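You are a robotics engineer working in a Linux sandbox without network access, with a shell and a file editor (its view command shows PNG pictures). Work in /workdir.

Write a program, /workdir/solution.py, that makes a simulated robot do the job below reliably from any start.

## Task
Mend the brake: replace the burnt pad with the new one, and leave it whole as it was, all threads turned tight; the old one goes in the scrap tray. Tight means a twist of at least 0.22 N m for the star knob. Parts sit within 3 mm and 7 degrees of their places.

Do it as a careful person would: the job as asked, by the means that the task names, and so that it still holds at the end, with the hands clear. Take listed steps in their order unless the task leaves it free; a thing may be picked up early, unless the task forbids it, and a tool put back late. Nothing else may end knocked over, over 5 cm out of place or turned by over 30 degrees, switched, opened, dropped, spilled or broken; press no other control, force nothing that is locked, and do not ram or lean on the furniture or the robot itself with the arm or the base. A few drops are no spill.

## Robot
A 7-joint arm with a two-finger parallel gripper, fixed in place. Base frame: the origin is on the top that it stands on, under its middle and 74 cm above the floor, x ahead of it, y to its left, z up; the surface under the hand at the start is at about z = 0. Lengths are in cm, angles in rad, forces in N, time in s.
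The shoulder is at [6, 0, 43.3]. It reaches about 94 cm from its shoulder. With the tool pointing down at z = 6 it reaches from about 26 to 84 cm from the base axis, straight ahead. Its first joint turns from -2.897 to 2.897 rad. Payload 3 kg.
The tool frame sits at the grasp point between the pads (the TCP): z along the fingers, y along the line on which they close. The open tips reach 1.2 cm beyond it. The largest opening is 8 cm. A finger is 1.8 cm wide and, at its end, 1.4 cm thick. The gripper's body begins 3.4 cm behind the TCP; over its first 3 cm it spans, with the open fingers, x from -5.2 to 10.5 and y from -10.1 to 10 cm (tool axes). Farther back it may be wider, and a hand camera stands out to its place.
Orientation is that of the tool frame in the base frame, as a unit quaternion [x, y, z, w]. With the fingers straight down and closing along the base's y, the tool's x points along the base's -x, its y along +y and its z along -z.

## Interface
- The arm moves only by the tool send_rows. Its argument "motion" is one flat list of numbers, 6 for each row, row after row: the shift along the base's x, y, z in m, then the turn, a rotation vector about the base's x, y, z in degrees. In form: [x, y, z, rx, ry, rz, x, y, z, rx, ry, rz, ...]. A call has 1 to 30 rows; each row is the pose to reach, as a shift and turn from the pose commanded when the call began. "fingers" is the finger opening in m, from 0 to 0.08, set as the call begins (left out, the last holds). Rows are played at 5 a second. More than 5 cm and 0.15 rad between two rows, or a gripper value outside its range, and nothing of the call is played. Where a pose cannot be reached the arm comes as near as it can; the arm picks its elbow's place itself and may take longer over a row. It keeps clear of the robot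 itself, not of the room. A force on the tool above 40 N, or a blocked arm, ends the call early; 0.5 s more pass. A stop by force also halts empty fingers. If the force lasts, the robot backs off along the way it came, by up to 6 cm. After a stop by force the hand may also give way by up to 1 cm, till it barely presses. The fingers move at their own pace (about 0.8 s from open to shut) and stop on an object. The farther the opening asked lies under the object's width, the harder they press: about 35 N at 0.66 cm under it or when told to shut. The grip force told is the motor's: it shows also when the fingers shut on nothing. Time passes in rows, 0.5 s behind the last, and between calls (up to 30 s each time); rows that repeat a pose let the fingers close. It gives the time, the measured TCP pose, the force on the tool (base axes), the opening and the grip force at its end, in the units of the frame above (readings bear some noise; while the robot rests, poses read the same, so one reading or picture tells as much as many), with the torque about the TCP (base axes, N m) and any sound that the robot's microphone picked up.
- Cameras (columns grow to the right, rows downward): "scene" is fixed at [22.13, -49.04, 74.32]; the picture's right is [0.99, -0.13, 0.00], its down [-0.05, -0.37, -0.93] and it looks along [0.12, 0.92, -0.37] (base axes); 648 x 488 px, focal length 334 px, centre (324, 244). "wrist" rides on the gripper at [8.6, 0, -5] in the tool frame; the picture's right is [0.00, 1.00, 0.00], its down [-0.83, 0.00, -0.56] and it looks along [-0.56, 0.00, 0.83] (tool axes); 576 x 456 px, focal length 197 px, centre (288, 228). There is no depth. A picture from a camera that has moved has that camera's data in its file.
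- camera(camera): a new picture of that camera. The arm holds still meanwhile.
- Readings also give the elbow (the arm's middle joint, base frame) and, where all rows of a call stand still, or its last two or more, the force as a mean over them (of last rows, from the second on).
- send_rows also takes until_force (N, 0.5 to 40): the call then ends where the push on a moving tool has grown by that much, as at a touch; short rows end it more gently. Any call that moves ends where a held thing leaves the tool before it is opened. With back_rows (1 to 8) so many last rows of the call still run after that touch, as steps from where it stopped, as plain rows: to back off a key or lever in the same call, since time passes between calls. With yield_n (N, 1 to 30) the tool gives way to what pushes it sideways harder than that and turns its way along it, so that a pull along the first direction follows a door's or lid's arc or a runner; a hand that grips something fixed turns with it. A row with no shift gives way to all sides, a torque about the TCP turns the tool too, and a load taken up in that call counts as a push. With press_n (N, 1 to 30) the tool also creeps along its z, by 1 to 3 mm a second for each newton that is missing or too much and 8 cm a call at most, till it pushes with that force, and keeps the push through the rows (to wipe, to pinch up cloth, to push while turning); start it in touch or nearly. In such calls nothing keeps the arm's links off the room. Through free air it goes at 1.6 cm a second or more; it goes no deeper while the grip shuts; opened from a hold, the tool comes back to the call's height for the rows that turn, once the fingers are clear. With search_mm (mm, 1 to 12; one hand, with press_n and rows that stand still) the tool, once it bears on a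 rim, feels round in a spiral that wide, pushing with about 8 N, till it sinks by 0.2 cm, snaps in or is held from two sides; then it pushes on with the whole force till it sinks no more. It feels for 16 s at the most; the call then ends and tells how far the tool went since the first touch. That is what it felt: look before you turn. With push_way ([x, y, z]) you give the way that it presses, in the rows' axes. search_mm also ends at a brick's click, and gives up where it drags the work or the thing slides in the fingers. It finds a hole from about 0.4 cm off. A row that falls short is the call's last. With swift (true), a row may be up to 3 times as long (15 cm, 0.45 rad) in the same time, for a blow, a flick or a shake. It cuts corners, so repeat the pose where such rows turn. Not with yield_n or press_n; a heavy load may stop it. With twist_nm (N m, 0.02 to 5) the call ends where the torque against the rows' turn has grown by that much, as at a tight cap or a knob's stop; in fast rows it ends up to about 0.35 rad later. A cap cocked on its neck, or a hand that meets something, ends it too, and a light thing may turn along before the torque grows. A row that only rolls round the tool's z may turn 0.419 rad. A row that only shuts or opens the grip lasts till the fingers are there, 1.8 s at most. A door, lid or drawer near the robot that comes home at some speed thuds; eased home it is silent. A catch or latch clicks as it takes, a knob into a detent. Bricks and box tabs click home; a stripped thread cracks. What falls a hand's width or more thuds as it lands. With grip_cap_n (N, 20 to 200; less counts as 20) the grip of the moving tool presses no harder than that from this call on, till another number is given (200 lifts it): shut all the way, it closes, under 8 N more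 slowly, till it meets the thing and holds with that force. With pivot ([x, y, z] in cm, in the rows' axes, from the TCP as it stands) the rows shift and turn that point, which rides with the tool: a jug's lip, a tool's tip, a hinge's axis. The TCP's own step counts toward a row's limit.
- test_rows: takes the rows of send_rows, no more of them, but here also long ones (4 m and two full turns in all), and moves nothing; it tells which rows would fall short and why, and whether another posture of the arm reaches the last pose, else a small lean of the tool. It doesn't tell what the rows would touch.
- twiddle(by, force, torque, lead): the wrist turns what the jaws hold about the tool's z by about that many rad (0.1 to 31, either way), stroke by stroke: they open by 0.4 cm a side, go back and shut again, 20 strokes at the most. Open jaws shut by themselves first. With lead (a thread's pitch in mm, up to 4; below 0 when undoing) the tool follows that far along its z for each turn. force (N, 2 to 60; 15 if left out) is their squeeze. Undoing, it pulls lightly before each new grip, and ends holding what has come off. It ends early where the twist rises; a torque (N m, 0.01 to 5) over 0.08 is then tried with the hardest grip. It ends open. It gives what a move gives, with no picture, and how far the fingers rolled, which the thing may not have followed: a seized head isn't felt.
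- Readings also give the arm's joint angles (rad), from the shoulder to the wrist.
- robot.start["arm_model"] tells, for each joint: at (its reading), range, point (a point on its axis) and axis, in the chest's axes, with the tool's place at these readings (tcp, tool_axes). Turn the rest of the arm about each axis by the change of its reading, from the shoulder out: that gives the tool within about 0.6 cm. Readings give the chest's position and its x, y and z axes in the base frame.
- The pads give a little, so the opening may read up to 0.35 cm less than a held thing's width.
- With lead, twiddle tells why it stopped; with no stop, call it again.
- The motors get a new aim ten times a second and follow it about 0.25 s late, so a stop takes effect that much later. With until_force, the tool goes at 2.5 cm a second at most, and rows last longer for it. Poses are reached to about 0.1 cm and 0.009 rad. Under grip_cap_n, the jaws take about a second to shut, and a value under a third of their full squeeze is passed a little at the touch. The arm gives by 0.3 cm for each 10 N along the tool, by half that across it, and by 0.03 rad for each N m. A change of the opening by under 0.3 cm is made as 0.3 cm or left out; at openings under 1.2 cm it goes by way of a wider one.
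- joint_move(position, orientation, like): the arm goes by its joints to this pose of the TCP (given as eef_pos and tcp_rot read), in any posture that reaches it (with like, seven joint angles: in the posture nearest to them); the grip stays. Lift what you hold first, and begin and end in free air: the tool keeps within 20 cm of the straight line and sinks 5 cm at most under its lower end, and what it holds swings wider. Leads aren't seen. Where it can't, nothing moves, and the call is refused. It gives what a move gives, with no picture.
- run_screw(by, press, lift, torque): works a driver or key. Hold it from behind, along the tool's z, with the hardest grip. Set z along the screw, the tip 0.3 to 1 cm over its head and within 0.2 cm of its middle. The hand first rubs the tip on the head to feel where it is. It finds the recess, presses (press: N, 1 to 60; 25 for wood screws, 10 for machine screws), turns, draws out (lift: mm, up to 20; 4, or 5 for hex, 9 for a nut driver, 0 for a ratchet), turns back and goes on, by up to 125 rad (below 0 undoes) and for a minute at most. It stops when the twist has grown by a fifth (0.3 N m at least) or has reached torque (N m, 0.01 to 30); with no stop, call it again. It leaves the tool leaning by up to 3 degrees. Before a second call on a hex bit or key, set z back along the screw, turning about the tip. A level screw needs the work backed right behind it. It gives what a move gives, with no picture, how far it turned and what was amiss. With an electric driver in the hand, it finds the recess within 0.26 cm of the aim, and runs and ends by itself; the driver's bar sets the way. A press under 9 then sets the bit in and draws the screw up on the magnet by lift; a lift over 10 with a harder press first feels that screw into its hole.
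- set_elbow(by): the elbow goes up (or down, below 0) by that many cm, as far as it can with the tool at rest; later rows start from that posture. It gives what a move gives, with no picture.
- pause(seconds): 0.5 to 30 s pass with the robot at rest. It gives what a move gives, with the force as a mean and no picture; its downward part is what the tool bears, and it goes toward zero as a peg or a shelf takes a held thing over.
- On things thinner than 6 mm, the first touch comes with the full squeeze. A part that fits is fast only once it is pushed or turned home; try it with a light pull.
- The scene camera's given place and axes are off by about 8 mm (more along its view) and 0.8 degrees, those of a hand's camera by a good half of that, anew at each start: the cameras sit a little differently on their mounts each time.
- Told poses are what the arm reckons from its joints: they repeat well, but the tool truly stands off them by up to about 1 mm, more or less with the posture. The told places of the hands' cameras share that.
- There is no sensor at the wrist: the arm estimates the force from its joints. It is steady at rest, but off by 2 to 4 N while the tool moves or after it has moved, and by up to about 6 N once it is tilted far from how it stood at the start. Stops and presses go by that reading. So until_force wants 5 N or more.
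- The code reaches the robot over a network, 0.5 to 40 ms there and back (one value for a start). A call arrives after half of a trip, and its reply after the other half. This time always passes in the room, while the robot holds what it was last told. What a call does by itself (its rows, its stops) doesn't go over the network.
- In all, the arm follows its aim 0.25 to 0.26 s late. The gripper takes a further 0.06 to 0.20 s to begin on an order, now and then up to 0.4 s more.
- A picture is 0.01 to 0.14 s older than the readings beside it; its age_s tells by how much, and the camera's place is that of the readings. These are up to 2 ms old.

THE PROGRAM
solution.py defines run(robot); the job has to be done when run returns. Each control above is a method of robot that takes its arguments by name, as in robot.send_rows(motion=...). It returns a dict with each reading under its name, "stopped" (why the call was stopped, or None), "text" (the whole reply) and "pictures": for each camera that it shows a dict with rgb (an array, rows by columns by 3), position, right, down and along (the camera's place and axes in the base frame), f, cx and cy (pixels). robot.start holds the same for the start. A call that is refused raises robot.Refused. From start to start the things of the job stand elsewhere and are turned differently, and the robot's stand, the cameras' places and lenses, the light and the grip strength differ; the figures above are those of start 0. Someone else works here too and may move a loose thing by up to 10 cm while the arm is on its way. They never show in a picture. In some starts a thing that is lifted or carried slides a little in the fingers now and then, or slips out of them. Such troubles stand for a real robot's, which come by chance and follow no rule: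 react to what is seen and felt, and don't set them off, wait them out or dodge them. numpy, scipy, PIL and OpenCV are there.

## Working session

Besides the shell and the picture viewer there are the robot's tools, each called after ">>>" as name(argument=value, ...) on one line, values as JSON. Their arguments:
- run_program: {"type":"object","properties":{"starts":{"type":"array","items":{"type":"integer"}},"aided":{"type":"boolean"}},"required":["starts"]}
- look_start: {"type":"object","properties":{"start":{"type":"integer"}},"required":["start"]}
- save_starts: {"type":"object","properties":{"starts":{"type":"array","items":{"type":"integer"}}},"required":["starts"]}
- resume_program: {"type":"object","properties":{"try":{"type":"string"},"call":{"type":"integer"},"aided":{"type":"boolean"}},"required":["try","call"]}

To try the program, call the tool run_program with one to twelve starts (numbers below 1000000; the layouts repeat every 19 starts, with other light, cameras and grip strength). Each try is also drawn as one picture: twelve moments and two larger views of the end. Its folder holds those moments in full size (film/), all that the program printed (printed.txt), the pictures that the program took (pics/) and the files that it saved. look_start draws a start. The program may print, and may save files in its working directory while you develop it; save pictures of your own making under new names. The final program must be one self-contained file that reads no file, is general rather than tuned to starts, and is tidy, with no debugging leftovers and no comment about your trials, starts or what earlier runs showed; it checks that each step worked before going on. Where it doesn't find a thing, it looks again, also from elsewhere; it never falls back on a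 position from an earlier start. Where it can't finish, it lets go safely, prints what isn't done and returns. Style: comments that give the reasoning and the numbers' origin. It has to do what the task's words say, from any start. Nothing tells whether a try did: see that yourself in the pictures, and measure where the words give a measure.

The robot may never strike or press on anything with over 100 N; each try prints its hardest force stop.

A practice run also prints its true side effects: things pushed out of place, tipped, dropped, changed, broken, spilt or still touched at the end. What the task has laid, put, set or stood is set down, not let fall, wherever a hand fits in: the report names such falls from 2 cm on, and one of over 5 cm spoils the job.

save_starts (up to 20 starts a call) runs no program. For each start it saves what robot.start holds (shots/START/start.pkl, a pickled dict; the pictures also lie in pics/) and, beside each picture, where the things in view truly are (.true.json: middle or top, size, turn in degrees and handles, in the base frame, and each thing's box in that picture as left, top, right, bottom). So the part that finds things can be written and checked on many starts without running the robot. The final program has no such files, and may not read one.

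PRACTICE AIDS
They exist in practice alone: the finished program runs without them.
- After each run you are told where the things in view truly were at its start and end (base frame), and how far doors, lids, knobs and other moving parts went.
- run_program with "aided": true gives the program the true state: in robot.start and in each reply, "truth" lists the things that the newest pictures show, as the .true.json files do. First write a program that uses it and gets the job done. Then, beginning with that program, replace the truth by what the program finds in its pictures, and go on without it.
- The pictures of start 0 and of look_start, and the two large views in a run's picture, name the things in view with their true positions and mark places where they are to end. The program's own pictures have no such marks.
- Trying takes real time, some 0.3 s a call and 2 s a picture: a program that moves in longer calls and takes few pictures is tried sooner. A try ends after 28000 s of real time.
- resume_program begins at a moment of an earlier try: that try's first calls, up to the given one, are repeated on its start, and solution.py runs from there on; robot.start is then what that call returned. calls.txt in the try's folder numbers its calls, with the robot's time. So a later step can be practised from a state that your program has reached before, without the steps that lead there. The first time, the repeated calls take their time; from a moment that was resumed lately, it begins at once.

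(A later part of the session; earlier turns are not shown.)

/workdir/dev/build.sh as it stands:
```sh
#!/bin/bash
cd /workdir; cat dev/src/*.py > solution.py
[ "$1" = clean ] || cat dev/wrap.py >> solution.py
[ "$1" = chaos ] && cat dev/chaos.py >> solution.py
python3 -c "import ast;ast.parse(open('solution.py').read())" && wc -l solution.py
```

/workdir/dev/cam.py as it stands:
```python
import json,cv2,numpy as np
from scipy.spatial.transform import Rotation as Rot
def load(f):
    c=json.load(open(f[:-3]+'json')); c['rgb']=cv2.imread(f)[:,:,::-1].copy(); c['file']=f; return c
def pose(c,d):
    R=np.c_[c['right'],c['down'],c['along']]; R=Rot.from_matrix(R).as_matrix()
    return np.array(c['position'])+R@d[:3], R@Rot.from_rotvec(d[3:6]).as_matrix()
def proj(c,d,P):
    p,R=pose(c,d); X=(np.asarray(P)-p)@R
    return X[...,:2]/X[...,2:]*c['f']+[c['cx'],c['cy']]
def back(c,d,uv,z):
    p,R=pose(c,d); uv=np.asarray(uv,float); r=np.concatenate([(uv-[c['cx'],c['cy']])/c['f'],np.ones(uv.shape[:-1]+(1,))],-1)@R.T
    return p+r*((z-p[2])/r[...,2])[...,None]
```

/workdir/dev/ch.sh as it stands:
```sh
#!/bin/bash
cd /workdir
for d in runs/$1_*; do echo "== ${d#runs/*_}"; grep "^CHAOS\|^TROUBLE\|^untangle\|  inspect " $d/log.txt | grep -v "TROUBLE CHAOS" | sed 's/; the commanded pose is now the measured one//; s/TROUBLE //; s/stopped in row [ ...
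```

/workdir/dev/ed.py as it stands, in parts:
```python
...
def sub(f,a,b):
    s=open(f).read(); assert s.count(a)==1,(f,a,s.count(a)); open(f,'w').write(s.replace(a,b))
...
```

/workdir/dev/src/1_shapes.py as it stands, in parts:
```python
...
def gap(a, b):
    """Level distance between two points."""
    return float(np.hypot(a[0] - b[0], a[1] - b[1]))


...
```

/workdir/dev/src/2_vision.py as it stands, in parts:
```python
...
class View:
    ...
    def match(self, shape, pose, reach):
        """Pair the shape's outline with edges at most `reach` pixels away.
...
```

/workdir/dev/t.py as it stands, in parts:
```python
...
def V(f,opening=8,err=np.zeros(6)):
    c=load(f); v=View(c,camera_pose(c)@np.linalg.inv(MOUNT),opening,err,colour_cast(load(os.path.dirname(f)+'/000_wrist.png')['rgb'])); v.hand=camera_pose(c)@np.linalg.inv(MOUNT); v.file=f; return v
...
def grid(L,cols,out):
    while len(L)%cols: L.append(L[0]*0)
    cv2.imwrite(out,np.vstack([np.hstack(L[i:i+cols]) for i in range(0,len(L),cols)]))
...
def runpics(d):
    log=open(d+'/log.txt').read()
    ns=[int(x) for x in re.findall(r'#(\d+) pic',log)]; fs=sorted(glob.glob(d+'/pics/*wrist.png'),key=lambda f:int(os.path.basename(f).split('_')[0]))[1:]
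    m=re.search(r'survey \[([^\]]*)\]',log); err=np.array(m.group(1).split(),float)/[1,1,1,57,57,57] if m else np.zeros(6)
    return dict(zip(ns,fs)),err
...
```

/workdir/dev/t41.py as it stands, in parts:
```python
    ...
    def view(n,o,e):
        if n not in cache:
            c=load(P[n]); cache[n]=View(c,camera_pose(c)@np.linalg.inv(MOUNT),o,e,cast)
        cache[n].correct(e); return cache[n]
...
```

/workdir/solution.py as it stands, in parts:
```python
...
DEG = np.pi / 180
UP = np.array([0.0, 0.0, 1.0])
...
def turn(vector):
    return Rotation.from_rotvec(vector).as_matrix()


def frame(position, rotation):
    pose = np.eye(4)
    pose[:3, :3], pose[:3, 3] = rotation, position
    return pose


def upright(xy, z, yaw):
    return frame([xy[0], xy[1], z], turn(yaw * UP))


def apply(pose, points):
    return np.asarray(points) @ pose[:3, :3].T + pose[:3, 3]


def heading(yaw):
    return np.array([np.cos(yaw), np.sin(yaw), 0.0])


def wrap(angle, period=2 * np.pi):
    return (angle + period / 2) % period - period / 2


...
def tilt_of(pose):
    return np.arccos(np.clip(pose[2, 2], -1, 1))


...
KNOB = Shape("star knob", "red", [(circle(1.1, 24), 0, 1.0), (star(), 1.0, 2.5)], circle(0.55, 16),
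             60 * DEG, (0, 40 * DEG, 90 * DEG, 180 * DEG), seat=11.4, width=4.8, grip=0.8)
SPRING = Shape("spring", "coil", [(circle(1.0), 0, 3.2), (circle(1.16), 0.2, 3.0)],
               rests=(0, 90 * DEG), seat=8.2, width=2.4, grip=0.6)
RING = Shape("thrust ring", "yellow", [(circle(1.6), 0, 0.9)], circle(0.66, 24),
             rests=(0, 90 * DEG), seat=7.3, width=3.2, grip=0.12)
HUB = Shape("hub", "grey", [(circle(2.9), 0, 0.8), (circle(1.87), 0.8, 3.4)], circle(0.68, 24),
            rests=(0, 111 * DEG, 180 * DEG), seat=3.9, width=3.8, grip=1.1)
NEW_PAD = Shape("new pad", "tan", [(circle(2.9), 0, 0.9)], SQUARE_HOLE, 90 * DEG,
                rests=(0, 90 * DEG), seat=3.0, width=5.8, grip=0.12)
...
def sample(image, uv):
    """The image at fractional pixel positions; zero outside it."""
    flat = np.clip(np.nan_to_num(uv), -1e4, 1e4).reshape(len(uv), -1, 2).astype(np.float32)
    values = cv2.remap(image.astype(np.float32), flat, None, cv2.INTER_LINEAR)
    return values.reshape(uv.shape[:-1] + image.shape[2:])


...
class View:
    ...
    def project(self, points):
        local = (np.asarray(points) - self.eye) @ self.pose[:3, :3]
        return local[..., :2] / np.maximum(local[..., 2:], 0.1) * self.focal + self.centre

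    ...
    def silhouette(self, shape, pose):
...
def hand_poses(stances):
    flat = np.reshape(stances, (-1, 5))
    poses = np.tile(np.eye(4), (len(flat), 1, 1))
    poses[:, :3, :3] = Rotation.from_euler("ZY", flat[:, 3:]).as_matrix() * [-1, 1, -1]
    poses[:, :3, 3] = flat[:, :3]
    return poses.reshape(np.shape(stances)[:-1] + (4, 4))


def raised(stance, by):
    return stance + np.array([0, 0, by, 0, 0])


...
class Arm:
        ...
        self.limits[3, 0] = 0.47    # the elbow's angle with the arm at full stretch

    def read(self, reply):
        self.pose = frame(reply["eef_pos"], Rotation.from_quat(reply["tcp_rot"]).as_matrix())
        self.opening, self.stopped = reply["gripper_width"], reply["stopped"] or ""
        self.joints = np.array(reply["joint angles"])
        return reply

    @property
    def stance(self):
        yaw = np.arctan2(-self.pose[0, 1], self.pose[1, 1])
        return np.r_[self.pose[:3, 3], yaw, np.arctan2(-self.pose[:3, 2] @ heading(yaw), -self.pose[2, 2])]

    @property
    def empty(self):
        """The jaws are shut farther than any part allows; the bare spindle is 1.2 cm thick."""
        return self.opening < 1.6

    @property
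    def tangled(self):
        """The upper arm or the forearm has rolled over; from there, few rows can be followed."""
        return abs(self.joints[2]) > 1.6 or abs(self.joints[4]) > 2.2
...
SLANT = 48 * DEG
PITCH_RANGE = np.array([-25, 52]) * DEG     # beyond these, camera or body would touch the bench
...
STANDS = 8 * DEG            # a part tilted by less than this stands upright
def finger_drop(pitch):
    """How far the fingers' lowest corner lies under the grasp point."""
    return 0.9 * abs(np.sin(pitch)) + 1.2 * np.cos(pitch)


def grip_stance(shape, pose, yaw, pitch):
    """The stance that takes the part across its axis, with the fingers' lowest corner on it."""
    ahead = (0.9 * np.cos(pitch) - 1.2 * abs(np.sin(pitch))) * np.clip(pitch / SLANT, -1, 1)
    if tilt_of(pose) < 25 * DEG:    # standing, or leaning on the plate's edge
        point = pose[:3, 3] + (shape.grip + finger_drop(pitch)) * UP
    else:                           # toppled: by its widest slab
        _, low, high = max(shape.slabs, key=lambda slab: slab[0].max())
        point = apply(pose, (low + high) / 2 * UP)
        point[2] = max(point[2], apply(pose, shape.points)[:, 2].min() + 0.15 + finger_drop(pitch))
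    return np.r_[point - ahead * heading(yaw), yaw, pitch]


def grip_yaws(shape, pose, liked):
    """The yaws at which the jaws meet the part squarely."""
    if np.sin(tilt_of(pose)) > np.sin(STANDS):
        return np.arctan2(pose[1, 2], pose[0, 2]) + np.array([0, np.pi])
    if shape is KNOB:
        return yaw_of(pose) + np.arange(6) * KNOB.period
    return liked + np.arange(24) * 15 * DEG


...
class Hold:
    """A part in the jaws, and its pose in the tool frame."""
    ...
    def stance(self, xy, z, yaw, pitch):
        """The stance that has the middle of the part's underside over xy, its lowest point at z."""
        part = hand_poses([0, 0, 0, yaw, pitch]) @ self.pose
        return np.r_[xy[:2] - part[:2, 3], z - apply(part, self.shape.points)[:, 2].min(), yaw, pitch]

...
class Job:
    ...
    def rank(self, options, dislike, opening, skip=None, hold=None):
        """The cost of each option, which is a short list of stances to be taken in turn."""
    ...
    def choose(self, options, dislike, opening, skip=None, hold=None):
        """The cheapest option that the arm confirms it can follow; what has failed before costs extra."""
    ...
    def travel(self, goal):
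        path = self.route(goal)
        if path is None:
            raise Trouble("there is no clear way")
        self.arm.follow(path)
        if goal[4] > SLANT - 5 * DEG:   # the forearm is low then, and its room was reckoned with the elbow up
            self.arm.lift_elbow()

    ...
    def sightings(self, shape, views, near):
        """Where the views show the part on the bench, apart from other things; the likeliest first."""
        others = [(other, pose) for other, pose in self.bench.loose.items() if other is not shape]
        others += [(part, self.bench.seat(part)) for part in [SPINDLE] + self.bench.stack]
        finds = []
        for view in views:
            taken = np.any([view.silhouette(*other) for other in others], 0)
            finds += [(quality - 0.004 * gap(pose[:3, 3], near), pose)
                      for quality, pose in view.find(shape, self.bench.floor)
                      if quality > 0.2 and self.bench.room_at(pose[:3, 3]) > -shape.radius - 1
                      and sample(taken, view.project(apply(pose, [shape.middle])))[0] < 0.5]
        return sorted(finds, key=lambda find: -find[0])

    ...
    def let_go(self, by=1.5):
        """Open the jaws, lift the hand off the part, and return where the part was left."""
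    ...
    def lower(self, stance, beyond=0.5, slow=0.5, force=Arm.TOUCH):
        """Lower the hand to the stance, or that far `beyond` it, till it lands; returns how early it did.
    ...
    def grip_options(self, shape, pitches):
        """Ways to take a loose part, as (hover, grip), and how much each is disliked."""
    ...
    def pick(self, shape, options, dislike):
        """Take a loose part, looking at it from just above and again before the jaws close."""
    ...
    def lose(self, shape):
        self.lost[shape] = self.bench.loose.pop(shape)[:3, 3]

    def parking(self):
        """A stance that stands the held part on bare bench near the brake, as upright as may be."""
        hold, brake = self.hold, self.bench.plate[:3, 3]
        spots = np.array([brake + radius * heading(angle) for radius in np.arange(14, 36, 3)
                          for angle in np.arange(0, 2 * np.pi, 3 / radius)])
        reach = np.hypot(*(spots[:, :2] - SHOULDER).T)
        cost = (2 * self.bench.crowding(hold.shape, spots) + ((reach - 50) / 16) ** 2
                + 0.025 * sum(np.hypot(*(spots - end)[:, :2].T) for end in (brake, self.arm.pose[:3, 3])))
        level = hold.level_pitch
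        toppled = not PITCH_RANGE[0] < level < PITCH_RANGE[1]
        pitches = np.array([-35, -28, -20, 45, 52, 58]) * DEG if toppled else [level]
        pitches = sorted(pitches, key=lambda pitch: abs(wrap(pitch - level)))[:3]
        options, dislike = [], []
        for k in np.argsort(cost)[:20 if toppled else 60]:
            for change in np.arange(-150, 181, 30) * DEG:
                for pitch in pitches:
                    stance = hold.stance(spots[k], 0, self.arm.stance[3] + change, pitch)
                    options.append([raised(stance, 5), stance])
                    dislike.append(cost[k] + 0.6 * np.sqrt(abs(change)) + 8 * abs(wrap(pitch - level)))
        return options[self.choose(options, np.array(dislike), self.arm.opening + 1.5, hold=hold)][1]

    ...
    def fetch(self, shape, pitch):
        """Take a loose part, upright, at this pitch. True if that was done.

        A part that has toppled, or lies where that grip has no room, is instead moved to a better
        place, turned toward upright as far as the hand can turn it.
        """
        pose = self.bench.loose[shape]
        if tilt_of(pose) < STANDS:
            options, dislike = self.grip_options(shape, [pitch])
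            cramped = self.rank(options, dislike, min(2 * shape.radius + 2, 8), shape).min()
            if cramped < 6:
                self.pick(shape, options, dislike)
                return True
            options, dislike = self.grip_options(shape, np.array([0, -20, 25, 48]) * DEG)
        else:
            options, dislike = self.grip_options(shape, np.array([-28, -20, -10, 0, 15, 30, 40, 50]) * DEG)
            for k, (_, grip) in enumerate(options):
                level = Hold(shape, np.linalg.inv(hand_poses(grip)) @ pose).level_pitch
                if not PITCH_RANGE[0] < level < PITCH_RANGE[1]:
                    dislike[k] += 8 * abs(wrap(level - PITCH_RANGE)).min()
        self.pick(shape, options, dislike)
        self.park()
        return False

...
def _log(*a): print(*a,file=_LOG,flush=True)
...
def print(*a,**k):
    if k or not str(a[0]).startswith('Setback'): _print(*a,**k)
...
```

View /workdir/runs/067_start2092/film.png

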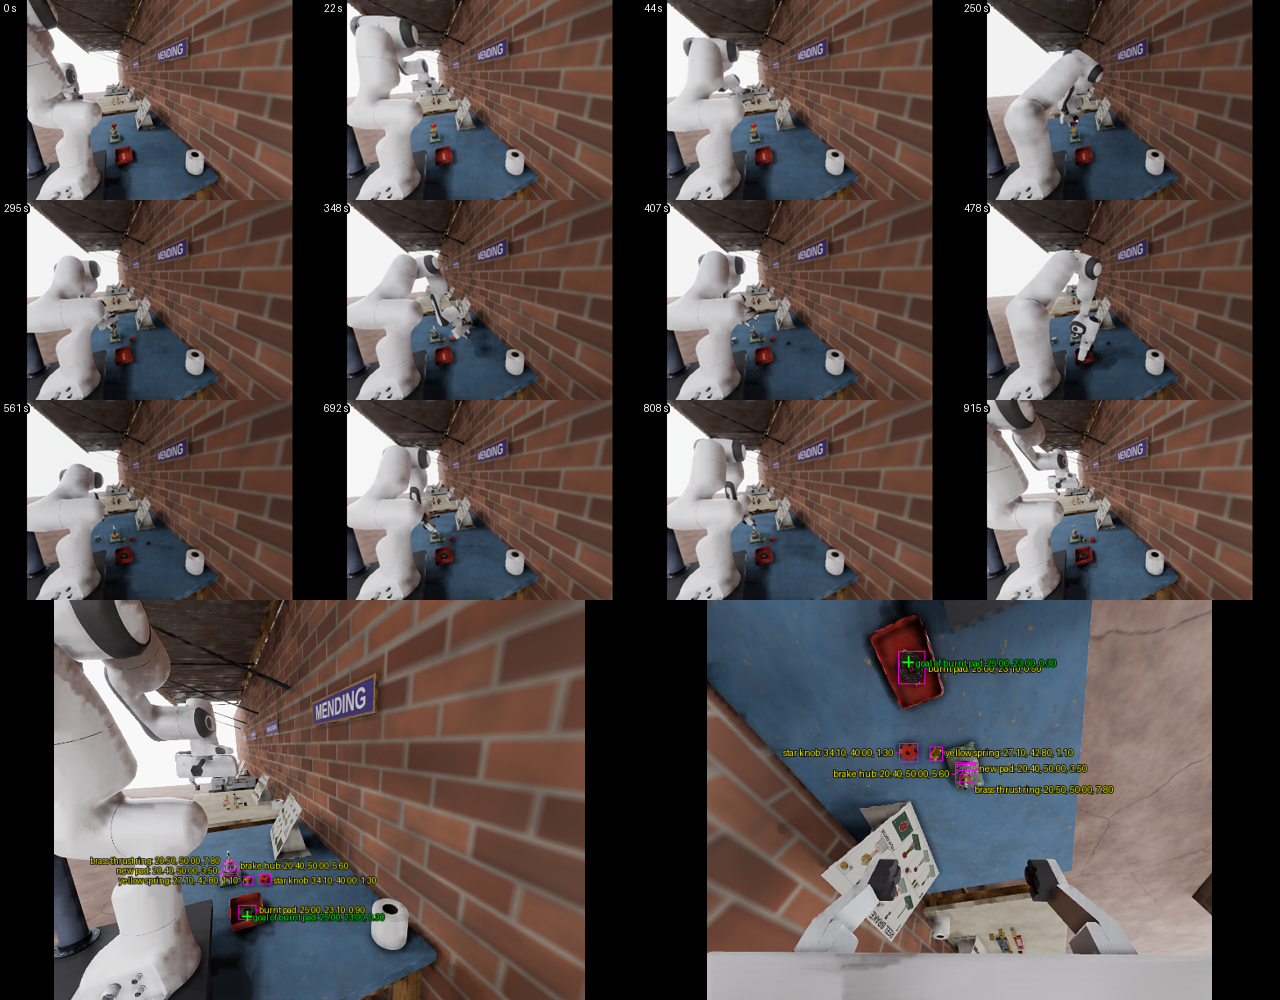

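```bash
cd /workdir; cat dev/ed.py; python3 - <<'EOF'
exec(open('dev/ed.py').read())
sub(J,'''                      and sample(taken, view.project(apply(pose, [shape.middle])))[0] < 0.5]''',
'''                      and taken[view.silhouette(shape, pose) > 0].mean() < 0.5]''')
sub(J,'''        point = apply(pose, (low + high) / 2 * UP)
        point[2] = max(point[2], apply(pose, shape.points)[:, 2].min() + 0.15 + finger_drop(pitch))
''','''        point, closing = apply(pose, (low + high) / 2 * UP), heading(yaw + 90 * DEG)
        point += closing * (closing @ (apply(pose, shape.middle) - point))
        point[2] = max(point[2], apply(pose, shape.points)[:, 2].min() + 0.15 + finger_drop(pitch))
''')
sub(J,'''    """The stance that takes the part across its axis, with the fingers' lowest corner on it."""''',
'''    """The stance that has the part midway between the jaws, with the fingers' lowest corner on it."""''')
sub(J,'''    """The yaws at which the jaws meet the part squarely."""
    if np.sin(tilt_of(pose)) > np.sin(STANDS):
        return np.arctan2(pose[1, 2], pose[0, 2]) + np.array([0, np.pi])
''','''    """The yaws at which the jaws meet the part squarely. A tall one on its side also offers its ends."""
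    if np.sin(tilt_of(pose)) > np.sin(STANDS):
        by_ends = shape.height > 2 and np.sin(tilt_of(pose)) > 0.9
        return np.arctan2(pose[1, 2], pose[0, 2]) + np.arange(0, 360, 90 if by_ends else 180) * DEG
''')
sub(J,'''                level = Hold(shape, np.linalg.inv(hand_poses(grip)) @ pose).level_pitch
                if not PITCH_RANGE[0] < level < PITCH_RANGE[1]:
                    dislike[k] += 8 * abs(wrap(level - PITCH_RANGE)).min()
''','''                hold = Hold(shape, np.linalg.inv(hand_poses(grip)) @ pose)
                if hold.by_ends:    # a last resort: it can be moved like that, but not stood up
                    dislike[k] += 20
                elif not PITCH_RANGE[0] < hold.level_pitch < PITCH_RANGE[1]:
                    dislike[k] += 8 * abs(wrap(hold.level_pitch - PITCH_RANGE)).min()
''')
sub(J,'''    @property
    def level_pitch(self):''','''    @property
    def by_ends(self):
        return abs(self.pose[1, 2]) > 0.7

    @property
    def level_pitch(self):''')
sub(J,'''        level = hold.level_pitch
        toppled =''','''        level = self.arm.stance[4] if hold.by_ends else hold.level_pitch
        toppled =''')
EOF
cat > dev/chaos2.py <<'EOF'

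# ---- development only: topple parts on purpose and force the grip by the ends ----
import random as _random
_rng=_random.Random(); _DONE=set(); _ENDS=set()
_park0=Job.park
def _park(self):
    sh=self.hold.shape
    if sh not in _DONE and sh in (SPRING,HUB) and abs(self.hold.level_pitch-SLANT)<0.2:
        _DONE.add(sh); _park0(self)
        self.pick(sh,*self.grip_options(sh,[-24*DEG])); spot=(self.arm.pose@self.hold.pose)[:3,3]
        S=[self.hold.stance(spot,z,self.arm.stance[3]+y,60*DEG) for y in np.arange(-60,61,20)*DEG for z in (0,.3,.6,1)]
        s=S[self.choose([[raised(s,5),s] for s in S],np.array([10*s[2]+_rng.random() for s in S]),6,hold=self.hold)]
        _log('CHAOS topple',sh.name); self.travel(raised(s,4)); self.lower(s,beyond=0,slow=1.0); self.let_go(); self.lose(sh)
        return
    _DONE.add(sh); _park0(self)
Job.park=_park
_pick0=Job.pick
def _pick(self,sh,options,dislike):
    ends=np.array([Hold(sh,np.linalg.inv(hand_poses(o[1]))@self.bench.loose[sh]).by_ends for o in options])
    if ends.any() and sh not in _ENDS:
        _ENDS.add(sh); _log('CHAOS ends',sh.name); dislike=dislike-40*ends
    _pick0(self,sh,options,dislike)
Job.pick=_pick
EOF
dev/build.sh; cat dev/chaos2.py >> solution.py
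cat > dev/t50.py <<'EOF'
exec(open('/workdir/dev/t.py').read())
class R:
    start=_s
j=Job(R()); b=j.bench
b.plate=upright((20.45,50),0,90*DEG); b.tray=upright((25,23),0,90*DEG); b.stack=[NEW_PAD,HUB,RING]
b.loose[KNOB]=upright((34.1,40),0,0); j.work_yaw=130*DEG
Rm=turn(38*DEG*UP)@turn([0,90*DEG,0]); b.loose[SPRING]=frame(np.array([27.07,42.76,1.16])-Rm@SPRING.middle,Rm)
o,d=j.grip_options(SPRING,np.array([-28,-20,-10,0,15,30,40,50])*DEG)
c=j.rank(o,d,4.32,SPRING)
for k in np.argsort(c)[:8]: print(o[k][1]*[1,1,1,57.3,57.3],c[k])
EOF
python3 dev/t50.py
```

```text
S='/workdir/dev/src/1_shapes.py'; Vi='/workdir/dev/src/2_vision.py'; A='/workdir/dev/src/3_arm.py'; B='/workdir/dev/src/4_bench.py'; J='/workdir/dev/src/5_job.py'; W='/workdir/dev/wrap.py'
def sub(f,a,b):
    s=open(f).read(); assert s.count(a)==1,(f,a,s.count(a)); open(f,'w').write(s.replace(a,b))
def block(f,a,b,new):
    s=open(f).read(); i=s.index(a); j=s.index(b,i+1); open(f,'w').write(s[:i]+new+s[j:])
1891 solution.py
[ 27.07  42.76   1.35 128.01   0.  ] 0.7658260981787649
[ 26.98  42.87   1.49 128.01 -10.  ] 1.1895840849036419
[ 26.96  42.9    1.59 128.01 -20.  ] 2.302937895125448
[ 27.18  42.62   1.54 128.01  15.  ] 2.9189799571811847
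[ 26.99  42.87   1.63 128.01 -28.  ] 3.0134071040278942
[ 27.    42.85   1.64 308.02  30.  ] 3.544760229890359
[ 27.28  42.49   1.61 308.02  50.  ] 1000003.3837774779
[ 27.11  42.71   1.65 308.02  40.  ] 1000003.7587818502
```

>>> run_program(starts=[2097,2098,2099,2120,2121], aided=true)

```text
start 2097: the program ran to its end; ended at 1043 s after 413 calls; force stops 0; side effects: none; picture: runs/068_start2097/film.png
truly, at the start (base frame, cm): new pad middle [49.6, 45.4, 0.5], turned 165.0 degrees; brake hub middle [46.3, 24.4, 5.6], turned -135.0 degrees; brass thrust ring middle [46.3, 24.4, 7.7], turned -135.0 degrees; yellow spring middle [46.3, 24.4, 9.8], turned -135.0 degrees; star knob middle [46.3, 24.4, 12.6], turned -135.0 degrees; burnt pad middle [46.3, 24.4, 3.4], turned -135.0 degrees; scrap tray top [30.4, 2.1, 0.3], turned 45.0 degrees; scrap tray middle [30.4, 2.1, 1.5], turned -135.0 degrees
truly, at the end (base frame, cm): new pad middle [46.3, 24.5, 3.4], turned -45.0 degrees; brake hub middle [46.4, 24.4, 5.6], turned -59.0 degrees; brass thrust ring middle [46.3, 24.4, 7.7], turned -165.0 degrees; yellow spring middle [46.3, 24.5, 9.8], turned -119.0 degrees; star knob middle [46.3, 24.4, 12.6], turned 162.0 degrees; burnt pad middle [30.4, 2.2, 0.9], turned 68.0 degrees; scrap tray top [30.4, 2.1, 0.3], turned 45.0 degrees; leaflet middle [81.8, 21.8, 13.3], turned -148.0 degrees; scrap tray middle [30.4, 2.1, 1.5], turned -135.0 degrees
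The brake is mended.

start 2098: the program ran to its end; ended at 1055 s after 420 calls; force stops 0; side effects: none; picture: runs/068_start2098/film.png
truly, at the start (base frame, cm): new pad middle [15.6, 68.4, 0.5], turned -23.0 degrees; brake hub middle [20.5, 55.0, 5.6], turned -90.0 degrees; star knob middle [20.5, 55.0, 12.6], turned -90.0 degrees; scrap tray top [25.0, 28.0, 0.3], turned 90.0 degrees; scrap tray middle [25.0, 28.0, 1.5], turned -90.0 degrees; trial roll middle [64.0, 0.0, 4.9], turned -60.0 degrees
truly, at the end (base frame, cm): brake hub middle [20.5, 55.0, 5.6], turned -1.0 degrees; star knob middle [20.5, 55.0, 12.6], turned -151.0 degrees; burnt pad middle [24.8, 28.1, 0.9], turned 155.0 degrees; scrap tray top [25.0, 28.0, 0.3], turned 90.0 degrees; leaflet middle [44.6, 78.2, 13.3], turned -91.0 degrees; scrap tray middle [25.0, 28.0, 1.5], turned -90.0 degrees
The brake is mended.

start 2099: the program ran to its end; ended at 3075 s after 2051 calls; force stops 4, the hardest at 49 N; side effects: none; picture: runs/068_start2099/film.png
truly, at the start (base frame, cm): new pad middle [4.0, 70.1, 0.5], turned -57.0 degrees; brake hub middle [20.5, 55.0, 5.6], turned -90.0 degrees; brass thrust ring middle [20.5, 55.0, 7.7], turned -90.0 degrees; yellow spring middle [20.5, 55.0, 9.8], turned -90.0 degrees; star knob middle [20.5, 55.0, 12.6], turned -90.0 degrees; burnt pad middle [20.5, 55.0, 3.4], turned -90.0 degrees; scrap tray top [25.0, 28.0, 0.3], turned 90.0 degrees; scrap tray middle [25.0, 28.0, 1.5], turned -90.0 degrees
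truly, at the end (base frame, cm): new pad middle [20.5, 55.1, 3.4], turned 0.0 degrees; brake hub middle [20.5, 55.0, 5.6], turned -61.0 degrees; yellow spring middle [20.5, 55.0, 9.8], turned 180.0 degrees; star knob middle [20.5, 55.0, 12.6], turned -168.0 degrees; burnt pad middle [24.9, 28.1, 0.9], turned 138.0 degrees; scrap tray top [25.0, 28.0, 0.3], turned 90.0 degrees; leaflet middle [55.3, 69.7, 13.3], turned -87.0 degrees; scrap tray middle [25.0, 28.0, 1.5], turned -90.0 degrees
The brake is mended.

start 2120: the program ran to its end; ended at 1137 s after 492 calls; force stops 0; side effects: none; picture: runs/068_start2120/film.png
truly, at the start (base frame, cm): new pad middle [66.9, -4.5, 0.5], turned -175.0 degrees; brake hub middle [45.0, -10.5, 5.6], turned -180.0 degrees; brass thrust ring middle [45.0, -10.5, 7.7], turned -180.0 degrees; yellow spring middle [45.0, -10.5, 9.8], turned -180.0 degrees; star knob middle [45.0, -10.5, 12.6], turned -180.0 degrees; burnt pad middle [45.0, -10.5, 3.4], turned -180.0 degrees; scrap tray top [18.0, -15.0, 0.3], turned 0.0 degrees
truly, at the end (base frame, cm): new pad middle [45.0, -10.5, 3.4], turned -180.0 degrees; brake hub middle [45.0, -10.5, 5.6], turned -115.0 degrees; brass thrust ring middle [45.0, -10.5, 7.7], turned 179.0 degrees; yellow spring middle [45.1, -10.5, 9.8], turned -61.0 degrees; star knob middle [45.0, -10.5, 12.6], turned 26.0 degrees; burnt pad middle [18.9, -15.6, 0.9], turned 65.0 degrees; scrap tray top [18.3, -14.9, 0.3], turned 0.0 degrees; leaflet middle [63.2, -33.8, 13.3], turned 168.0 degrees; scrap tray middle [18.3, -14.9, 1.5], turned -180.0 degrees
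The brake is mended.

start 2121: the program ran to its end; ended at 1108 s after 495 calls; force stops 0; side effects: none; picture: runs/068_start2121/film.png
truly, at the start (base frame, cm): new pad middle [29.9, 48.6, 0.5], turned 122.0 degrees; brake hub middle [10.5, 50.0, 5.6], turned -90.0 degrees; brass thrust ring middle [10.5, 50.0, 7.7], turned -90.0 degrees; yellow spring middle [10.5, 50.0, 9.8], turned -90.0 degrees; star knob middle [10.5, 50.0, 12.6], turned -90.0 degrees; burnt pad middle [10.5, 50.0, 3.4], turned -90.0 degrees; scrap tray top [15.0, 23.0, 0.3], turned 90.0 degrees
truly, at the end (base frame, cm): new pad middle [10.5, 50.1, 3.4], turned 0.0 degrees; brake hub middle [10.5, 50.0, 5.6], turned -42.0 degrees; brass thrust ring middle [10.4, 50.0, 7.7], turned -120.0 degrees; yellow spring middle [10.5, 50.1, 9.8], turned -12.0 degrees; star knob middle [10.5, 50.0, 12.6], turned -137.0 degrees; burnt pad middle [14.9, 26.0, 0.9], turned -135.0 degrees; scrap tray top [14.9, 23.0, 0.3], turned 90.0 degrees; scrap tray middle [14.9, 23.0, 1.5], turned -90.0 degrees
The brake is mended.
```

```bash
cd /workdir; dev/ch.sh 068; for d in runs/068_*; do grep -A28 "CHAOS ends" $d/log.txt | grep "CHAOS\|confirm\|lower\|refit_hold\|TROUBLE\|w [2-6].* [23][0-9]\.[0-9] .*\[" | cut -c1-150; done | head -70
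```

```text
start2097: nostance;
start2098: nostance; the hub is not where it was 0.26; t0/0; untangle;
start2099: nostance; topple hub; NONE [2.5, 49.4, 2.4] y19.0 t111; t111/111; ends hub; NONE [2.1, 49.1, 2.4] y24.0 t111; nostance; NONE [2.1, 49.1, 2.4] y24.0 t111; nostance; NONE [2.1, 49.1, 2.4] y24.0 t111; nostance; NONE [2.1, 49.1, 2.4] y24.0 t111; nostance; NONE [2.1, 49.1, 2.4] y24.0 t111; the hub was not found 0.20; NONE [2.1, 49.1, 2.4] y24.0 t111; nostance; NONE [2.1, 49.1, 2.4] y24.0 t111; nostance; NONE [2.1, 49.1, 2.4] y24.0 t111; the force on the tool passed its limit at 40 N (the readings are from after the stop) 0.81; NONE [2.1, 49.1, 2.4] y24.0 t111; nostance; NONE [2.1, 49.1, 2.4] y24.0 t111; the hub was not found 0.47; t111/111; nostance; NONE [2.7, 46.7, 2.4] y28.0 t111; t111/111; NONE [1.5, 50.3, 2.4] y-5.0 t111; nostance; NONE [1.5, 50.3, 2.4] y-5.0 t111; nostance; NONE [1.5, 50.3, 2.4] y-5.0 t111; nostance; NONE [1.5, 50.3, 2.4] y-5.0 t111; nostance; NONE [1.5, 50.3, 2.4] y-5.0 t111; nostance; NONE [1.5, 50.3, 2.4] y-5.0 t111; the hub was not found 0.12; untangle; NONE [1.5, 50.3, 2.4] y-5.0 t111; nostance; NONE [1.5, 50.3, 2.4] y-5.0 t111; nostance; NONE [1.5, 50.3, 2.4] y-5.0 t111; nostance; NONE [1.5, 50.3, 2.4] y-5.0 t111; nostance; NONE [1.5, 50.3, 2.4] y-5.0 t111; nostance; NONE [1.5, 50.3, 2.4] y-5.0 t111; the hub was not found 0.22; NONE [1.5, 50.3, 2.4] y-5.0 t111; the force on the tool passed its limit at 49 N (the readings are from after the stop) 0.05; the force on the tool passed its limit at 40 N (the readings are from after the stop) 0.05; NONE [1.5, 50.3, 2.4] y-5.0 t111; t111/111; NONE [2.6, 46.5, 2.4] y-8.0 t111; t111/111; NONE [2.6, 46.6, 2.4] y-8.0 t111; t111/111; NONE [-1.2, 48.1, 2.4] y-69.0 t111; t111/111; NONE [2.1, 49.8,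 2.4] y-98.0 t111; t111/111; NONE [2.8, 47.1, 2.4] y-101.0 t111; t111/111; NONE [2.5, 46.0, 2.4] y-99.0 t111; t111/111; NONE [1.3, 52.7, 2.4] y-132.0 t111; t111/111; NONE [4.0, 44.0, 2.4] y-67.0 t111; t111/111; t0/0;
start2120: nostance; untangle; topple hub; t111/111; ends hub; t111/111; t0/0;
start2121: nostance; topple hub; t111/111; ends hub; t111/111; t0/0;
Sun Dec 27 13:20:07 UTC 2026
CHAOS ends hub
   confirm hub [ 2.53 49.48  2.38] y-12.8 t111.0 s0.63 TRUE [2.5, 49.4, 2.4] y19.0 t111
   lower 0.01
   confirm hub [ 2.53 49.48  2.38] y-12.9 t111.0 s0.51 TRUE [2.5, 49.4, 2.4] y19.0 t111
   #294 send_rows t669 [2.58, 49.79, 2.88] F [-1.2, 3.0, 2.9] w 3.39 30.2   [1.54 1.09 0.04 1.49 0.13 1.43 0.15]
   refit_hold hub [ 3.39 49.13  8.41] y-12.5 t111.0 in-tool [ 0.29 -1.59  0.17] lp -129.8 s0.36 TRUE [3.2, 48.9, 8.9] y77.0 t90
   lower -0.00
CHAOS ends hub
   confirm hub [61.4  10.24  2.38] y-52.0 t111.0 s0.56 TRUE [61.3, 10.4, 2.4] y-90.0 t111
   lower 0.03
   confirm hub [61.45 10.32  2.38] y-53.2 t111.0 s0.59 TRUE [61.3, 10.4, 2.4] y-90.0 t111
   #295 send_rows t670 [61.57, 10.19, 3.01] F [0.5, 0.3, 4.1] w 3.39 33.9   [-0.4   0.97  0.39  1.99 -1.29  0.13 -2.73]
   #297 set_elbow t674 [61.51, 10.31, 7.89] F [1.9, 1.9, -3.2] w 3.39 33.7   [-0.23  0.77  0.28  2.17 -0.61  0.03 -3.24]
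   refit_hold hub [65.92  5.04  8.38] y-52.8 t110.2 in-tool [-0.11  1.59 -0.  ] lp -165.7 s0.03 TRUE [65.8, 5.0, 8.8] y-142.0 t90
   lower 0.01
CHAOS ends hub
   confirm hub [-1.07 37.38  2.38] y-41.9 t111.0 s0.51 TRUE [-1.0, 37.3, 2.4] y-127.0 t111
   lower 0.05
   confirm hub [-1.05 37.42  2.38] y-42.6 t111.0 s0.59 TRUE [-1.0, 37.3, 2.4] y-127.0 t111
   #290 send_rows t645 [-1.07, 37.4, 3.13] F [-0.7, 1.7, 6.3] w 3.39 27.9   [1.44 0.69 0.2  2.37 0.45 0.52 0.33]
   refit_hold hub [-5.26 37.49  8.35] y-42.2 t110.6 in-tool [-0.05 -1.59  0.14] lp -149.3 s0.21 TRUE [-5.2, 37.5, 8.9] y-131.0 t90
   lower 0.00
```

```bash
cd /workdir; grep -v "pic$" runs/068_start2099/log.txt | grep -B7 -A4 "^TROUBLE.*force on" | cut -c1-210; grep -A3 "^inspect hub" runs/068_start2099/log.txt | grep choose | awk '{print $2,$3,$4}' | head -60 | tr '\n' ';'
```

```text
   inspect none TRUE [2.1, 49.1, 2.4] y24.0 t111
   #576 set_elbow t996 [17.17, 38.57, 11.2] F [0.9, -0.4, -1.3] w 8.01 0.1   [ 1.78  0.45 -0.35  2.52 -1.04  0.52 -0.46]
   choose [28.49 50.54 31.12] tw101 yaw167 p34 cost 0.52 (best 0.52) via z31
inspect hub
   #581 set_elbow t1003 [28.48, 50.54, 31.1] F [1.0, 1.0, 0.3] w 8.01 0.0   [ 1.69  0.21 -0.41  2.19 -0.7   0.86 -1.12]
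   choose [70.23 34.23 11.12] tw139 yaw167 p34 cost 16.00 (best 16.00) via z31
   #585 send_rows t1010 [70.09, 34.53, 30.33] F [0.9, 0.9, -0.3] w 8.01 0.1  stopped in row 11: the force on the tool passed its limit at 40 N (the 
TROUBLE stopped in row 11: the force on the tool passed its limit at 40 N (the readings are from after the stop); the commanded pose is now the measured one (last support 0.81)
   #586 set_elbow t1012 [70.06, 34.54, 30.33] F [2.1, 0.1, -0.2] w 8.01 0.1   [ 0.75  0.55 -0.26  1.79 -0.73  0.45 -1.75]
   choose [70.22 34.19 18.12] tw139 yaw167 p34 cost 7.63 (best 7.63) via z30
   #589 send_rows t1013 [70.03, 34.4, 29.89] F [1.7, 0.1, -1.2] w 8.01 0.1  stopped in row 5: the force on the tool passed its limit at 40 N (the  
TROUBLE stopped in row 5: the force on the tool passed its limit at 40 N (the readings are from after the stop); the commanded pose is now the measured one (last support 0.81)
   #590 set_elbow t1014 [70.0, 34.4, 29.9] F [1.8, -0.2, -1.0] w 8.01 0.1   [ 0.74  0.55 -0.25  1.79 -0.73  0.44 -1.75]
   choose [60.79 31.23 23.12] tw101 yaw131 p34 cost 0.61 (best 0.61) via z30
   #595 set_elbow t1018 [60.77, 31.25, 23.13] F [0.9, 0.3, 0.0] w 8.01 0.1   [ 0.9   0.55 -0.3   1.92 -0.65  0.78 -1.14]
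   choose [55.64 26.74 23.15] tw103 yaw131 p34 cost 0.00 (best 0.00) via z23
--
   #1242 test (row 30: joint 5, 6 at its end (1 is at the shoulder); short by 0.1 cm and 0.209 rad; anoth
   #1243 test (row 13: the arm is stretched; short by 1.0 cm and 0.052 rad; another posture of the arm re
   #1244 test (row 21: joint 7 at its end (1 is at the shoulder); short by 0.5 cm and 0.89 rad; another p
   #1245 test (row 14: the arm is stretched; short by 0.9 cm and 0.035 rad; another posture of the arm re
   choose [71.97 13.86 11.12] tw108 yaw120 p34 cost 36.77 (best 19.79) via z17
   #1247 test (row 14: the arm is stretched; short by 0.9 cm and 0.035 rad; another posture of the arm re
   #1250 send_rows t1714 [65.48, 23.82, 16.88] F [0.7, 1.9, -0.1] w 7.95 0.1  stopped in row 12: the force on the tool passed its limit at 49 N (the 
TROUBLE stopped in row 12: the force on the tool passed its limit at 49 N (the readings are from after the stop); the commanded pose is now the measured one (last support 0.05)
   #1251 set_elbow t1715 [65.39, 23.89, 16.9] F [1.8, 1.8, 0.1] w 7.95 0.1   [ 0.79  0.79 -0.32  1.67 -0.41  0.96 -0.89]
   choose [70.1  11.73 18.12] tw148 yaw158 p34 cost 9.52 (best 9.52) via z32
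   #1255 send_rows t1721 [70.04, 11.78, 31.31] F [1.8, 1.7, -1.3] w 7.95 0.0  stopped in row 9: the force on the tool passed its limit at 40 N (the  
TROUBLE stopped in row 9: the force on the tool passed its limit at 40 N (the readings are from after the stop); the commanded pose is now the measured one (last support 0.05)
   #1256 set_elbow t1722 [70.0, 11.8, 31.32] F [1.7, 2.0, -1.4] w 7.95 0.1   [ 0.54  0.34 -0.39  2.12 -0.84  0.26 -1.79]
   choose [65.87 12.   23.12] tw132 yaw143 p34 cost 3.61 (best 3.61) via z31
   #1261 set_elbow t1726 [65.86, 12.0, 23.14] F [1.5, 1.2, -0.2] w 7.95 0.1   [ 0.65  0.45 -0.45  2.15 -0.96  0.33 -1.35]
   choose [60.33 16.23 23.15] tw127 yaw144 p34 cost 1.00 (best 1.00) via z25
[-1.73 51.02 11.12];[ 2.03 44.99;[ 5.03 52.39;[ 1.4 58.38;[ 1.75 53.13;[-1.76 50.94 11.12];[ 1.91 44.9;[ 0.6 81.67;[-2.78 75.45 11.13];[-2.57 64.64 23.12];[33.43 71.03 11.12];[33.47 64.18 11.1;[16.46 32.28 11.12];[-6.71 49.25 11.12];[15.57 64.59 23.12];[-3.31 61.64 11.12];[ 0.44 55.67;[ 4.17 88.15;[14.91 64.69 23.12];[ 3.72 52.11;[-1.44 48.76 11.12];[-1.33 41.74 11.09];[-2.25 81.22 11.12];[ 4.04 77.91;[34.19 68.98 11.12];[30.68 75.12 11.19];[15.43 31.58 11.12];[70.23 34.23 11.12];[22.5 63.18 23.12];[ 2.13 54.37;[ 3.87 61.21;[-1.34 47.18 11.12];[ 5.48 46.23;[ 1.11 53.98;[-2.17 81.16 11.12];[ 4.02 77.81;[-2.08 50.11 11.12];[ 1.52 44.13;[ 4.27 78.9;[ 2.54 72.16;[18.43 33.22 11.12];[39.98 80.53 11.12];[35.38 75.3 11.08];[14.96 62.43 23.12];[ 4.06 50.97;[23.7 32.09 11.12];[21.67 38.84 11.14];[ 0.33 81.81;[-2.27 61.35 23.12];[ 5.73 47.95;[12.71 48.15 11.15];[-3.37 65.77 11.12];[-3.58 72.77 11.19];[14.57 47.95 11.12];[19.24 53.06 11.13];[27.27 38.75 11.12];[33.32 42.5 11.13];[20.76 86.8 18.12];[-1.27 48.87 11.12];[-1.46 55.81 11.13];
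```

```bash
cd /workdir; cat dev/t49.py; grep -n "inspect\|^search\|pic$" runs/068_start2099/log.txt | sed -n '40,100p' | cut -c1-110 | tr '\n' ';'
```

```text
exec(open('/workdir/dev/t.py').read())
L=[];out=[]
for d,ns,t,fs,err in pickle.load(open('/tmp/hub.pkl','rb')):
    vs=[V(f,8,err) for f in fs[1:]]
    if gap(vs[0].eye,t)>5: continue
    best=(0,None)
    for v in vs:
        for q,p in v.find(HUB):
            if q>0.2 and gap(p[:3,3],t)<6:
                p,s=fit(vs,HUB,p,RESTING); best=max(best,(s,p),key=lambda x:x[0])
    out.append('%s:%.2f/%s'%(d[-2:],best[0],'-' if best[1] is None else '%d,%.1f'%(tilt_of(best[1])/DEG,gap(apply(best[1],HUB.middle),t))))
    if best[1] is not None: L.append(crop(vs[1],HUB,best[1],52,1.5,False))
print(' '.join(out)); grid(L[:16],8,'/tmp/o.png')
212:   #246 pic;218:   #252 pic;223:   #258 pic;228:   #262 pic;235:   #271 pic;245:   #283 pic;251:   #289 pic;256:   #293 pic;261:   #299 pic;268:search hub;271:   #309 pic;272:inspect hub;275:   #315 pic;277:   #319 pic;278:   inspect none TRUE [2.1, 49.1, 2.4] y24.0 t111;279:inspect hub;281:   #323 pic;283:   #327 pic;284:   inspect none TRUE [2.1, 49.1, 2.4] y24.0 t111;285:inspect hub;287:   #331 pic;289:   #335 pic;290:   inspect none TRUE [2.1, 49.1, 2.4] y24.0 t111;291:inspect hub;295:   #339 pic;297:   #343 pic;298:   inspect none TRUE [2.1, 49.1, 2.4] y24.0 t111;300:   #348 pic;301:inspect hub;303:   #353 pic;305:   #357 pic;306:   inspect none TRUE [2.1, 49.1, 2.4] y24.0 t111;308:   #362 pic;309:inspect hub;312:   #367 pic;314:   #371 pic;315:   inspect none TRUE [2.1, 49.1, 2.4] y24.0 t111;317:   #376 pic;318:inspect hub;321:   #382 pic;323:   #386 pic;324:   inspect none TRUE [2.1, 49.1, 2.4] y24.0 t111;325:inspect hub;329:   #391 pic;331:   #395 pic;332:   inspect none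 TRUE [2.1, 49.1, 2.4] y24.0 t111;334:   #399 pic;335:inspect hub;337:   #404 pic;339:   #408 pic;340:   inspect none TRUE [2.1, 49.1, 2.4] y24.0 t111;342:   #413 pic;343:inspect hub;346:   #418 pic;349:   #423 pic;350:   inspect none TRUE [2.1, 49.1, 2.4] y24.0 t111;351:inspect hub;355:   #428 pic;358:   #433 pic;359:   inspect none TRUE [2.1, 49.1, 2.4] y24.0 t111;365:search hub;
```

```bash
cd /workdir; cat > dev/t51.py <<'EOF'
exec(open('/workdir/dev/t.py').read())
# gather all inspect views of a toppled hub with truth
out=[]
for d in sorted(glob.glob('/workdir/runs/06[4-9]_*')+glob.glob('/workdir/runs/07*')):
    if not os.path.exists(d+'/log.txt'): continue
    P,err=runpics(d); pics=[]
    for l in open(d+'/log.txt'):
        if l.startswith('inspect'): pics=[]; nm=l[8:].strip()
        m=re.match(r'\s+#(\d+) pic',l)
        if m: pics.append(int(m.group(1)))
        m=re.match(r'\s+inspect (.*) TRUE \[(.*)\] y(\S+) t(\d+)',l)
        if m and nm=='hub' and len(pics)==2 and 100<int(m.group(4))<120:
            t=np.array(m.group(2).split(','),float); v=V(P[pics[0]],8,err)
            if gap(v.eye,t)<6: out.append((d,pics,t,[P[n] for n in pics],err,m.group(1)!='none'))
pickle.dump(out,open('/tmp/hub2.pkl','wb')); print(len(out),sum(o[-1] for o in out))
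L=[]
for o in [o for o in out if not o[-1] and '068' in o[0]][:8]:
    a=[]
    for f in o[3]:
        v=V(f,8,o[4]); c=np.int32(v.project(o[2])); box=np.s_[c[1]-55:c[1]+55,c[0]-55:c[0]+55]
        im=(255*(v.rgb[box][:,:,::-1]/255.)**0.7).astype('u1'); m=np.dstack([v.colours['mirror'][box]*200]*3).astype('u1')
        a+=[cv2.resize(x,(160,160)) for x in (im,m)]
    L.append(np.vstack(a))
grid(L,8,'/tmp/o.png')
EOF
python3 dev/t51.py
```

```text
43 25
```

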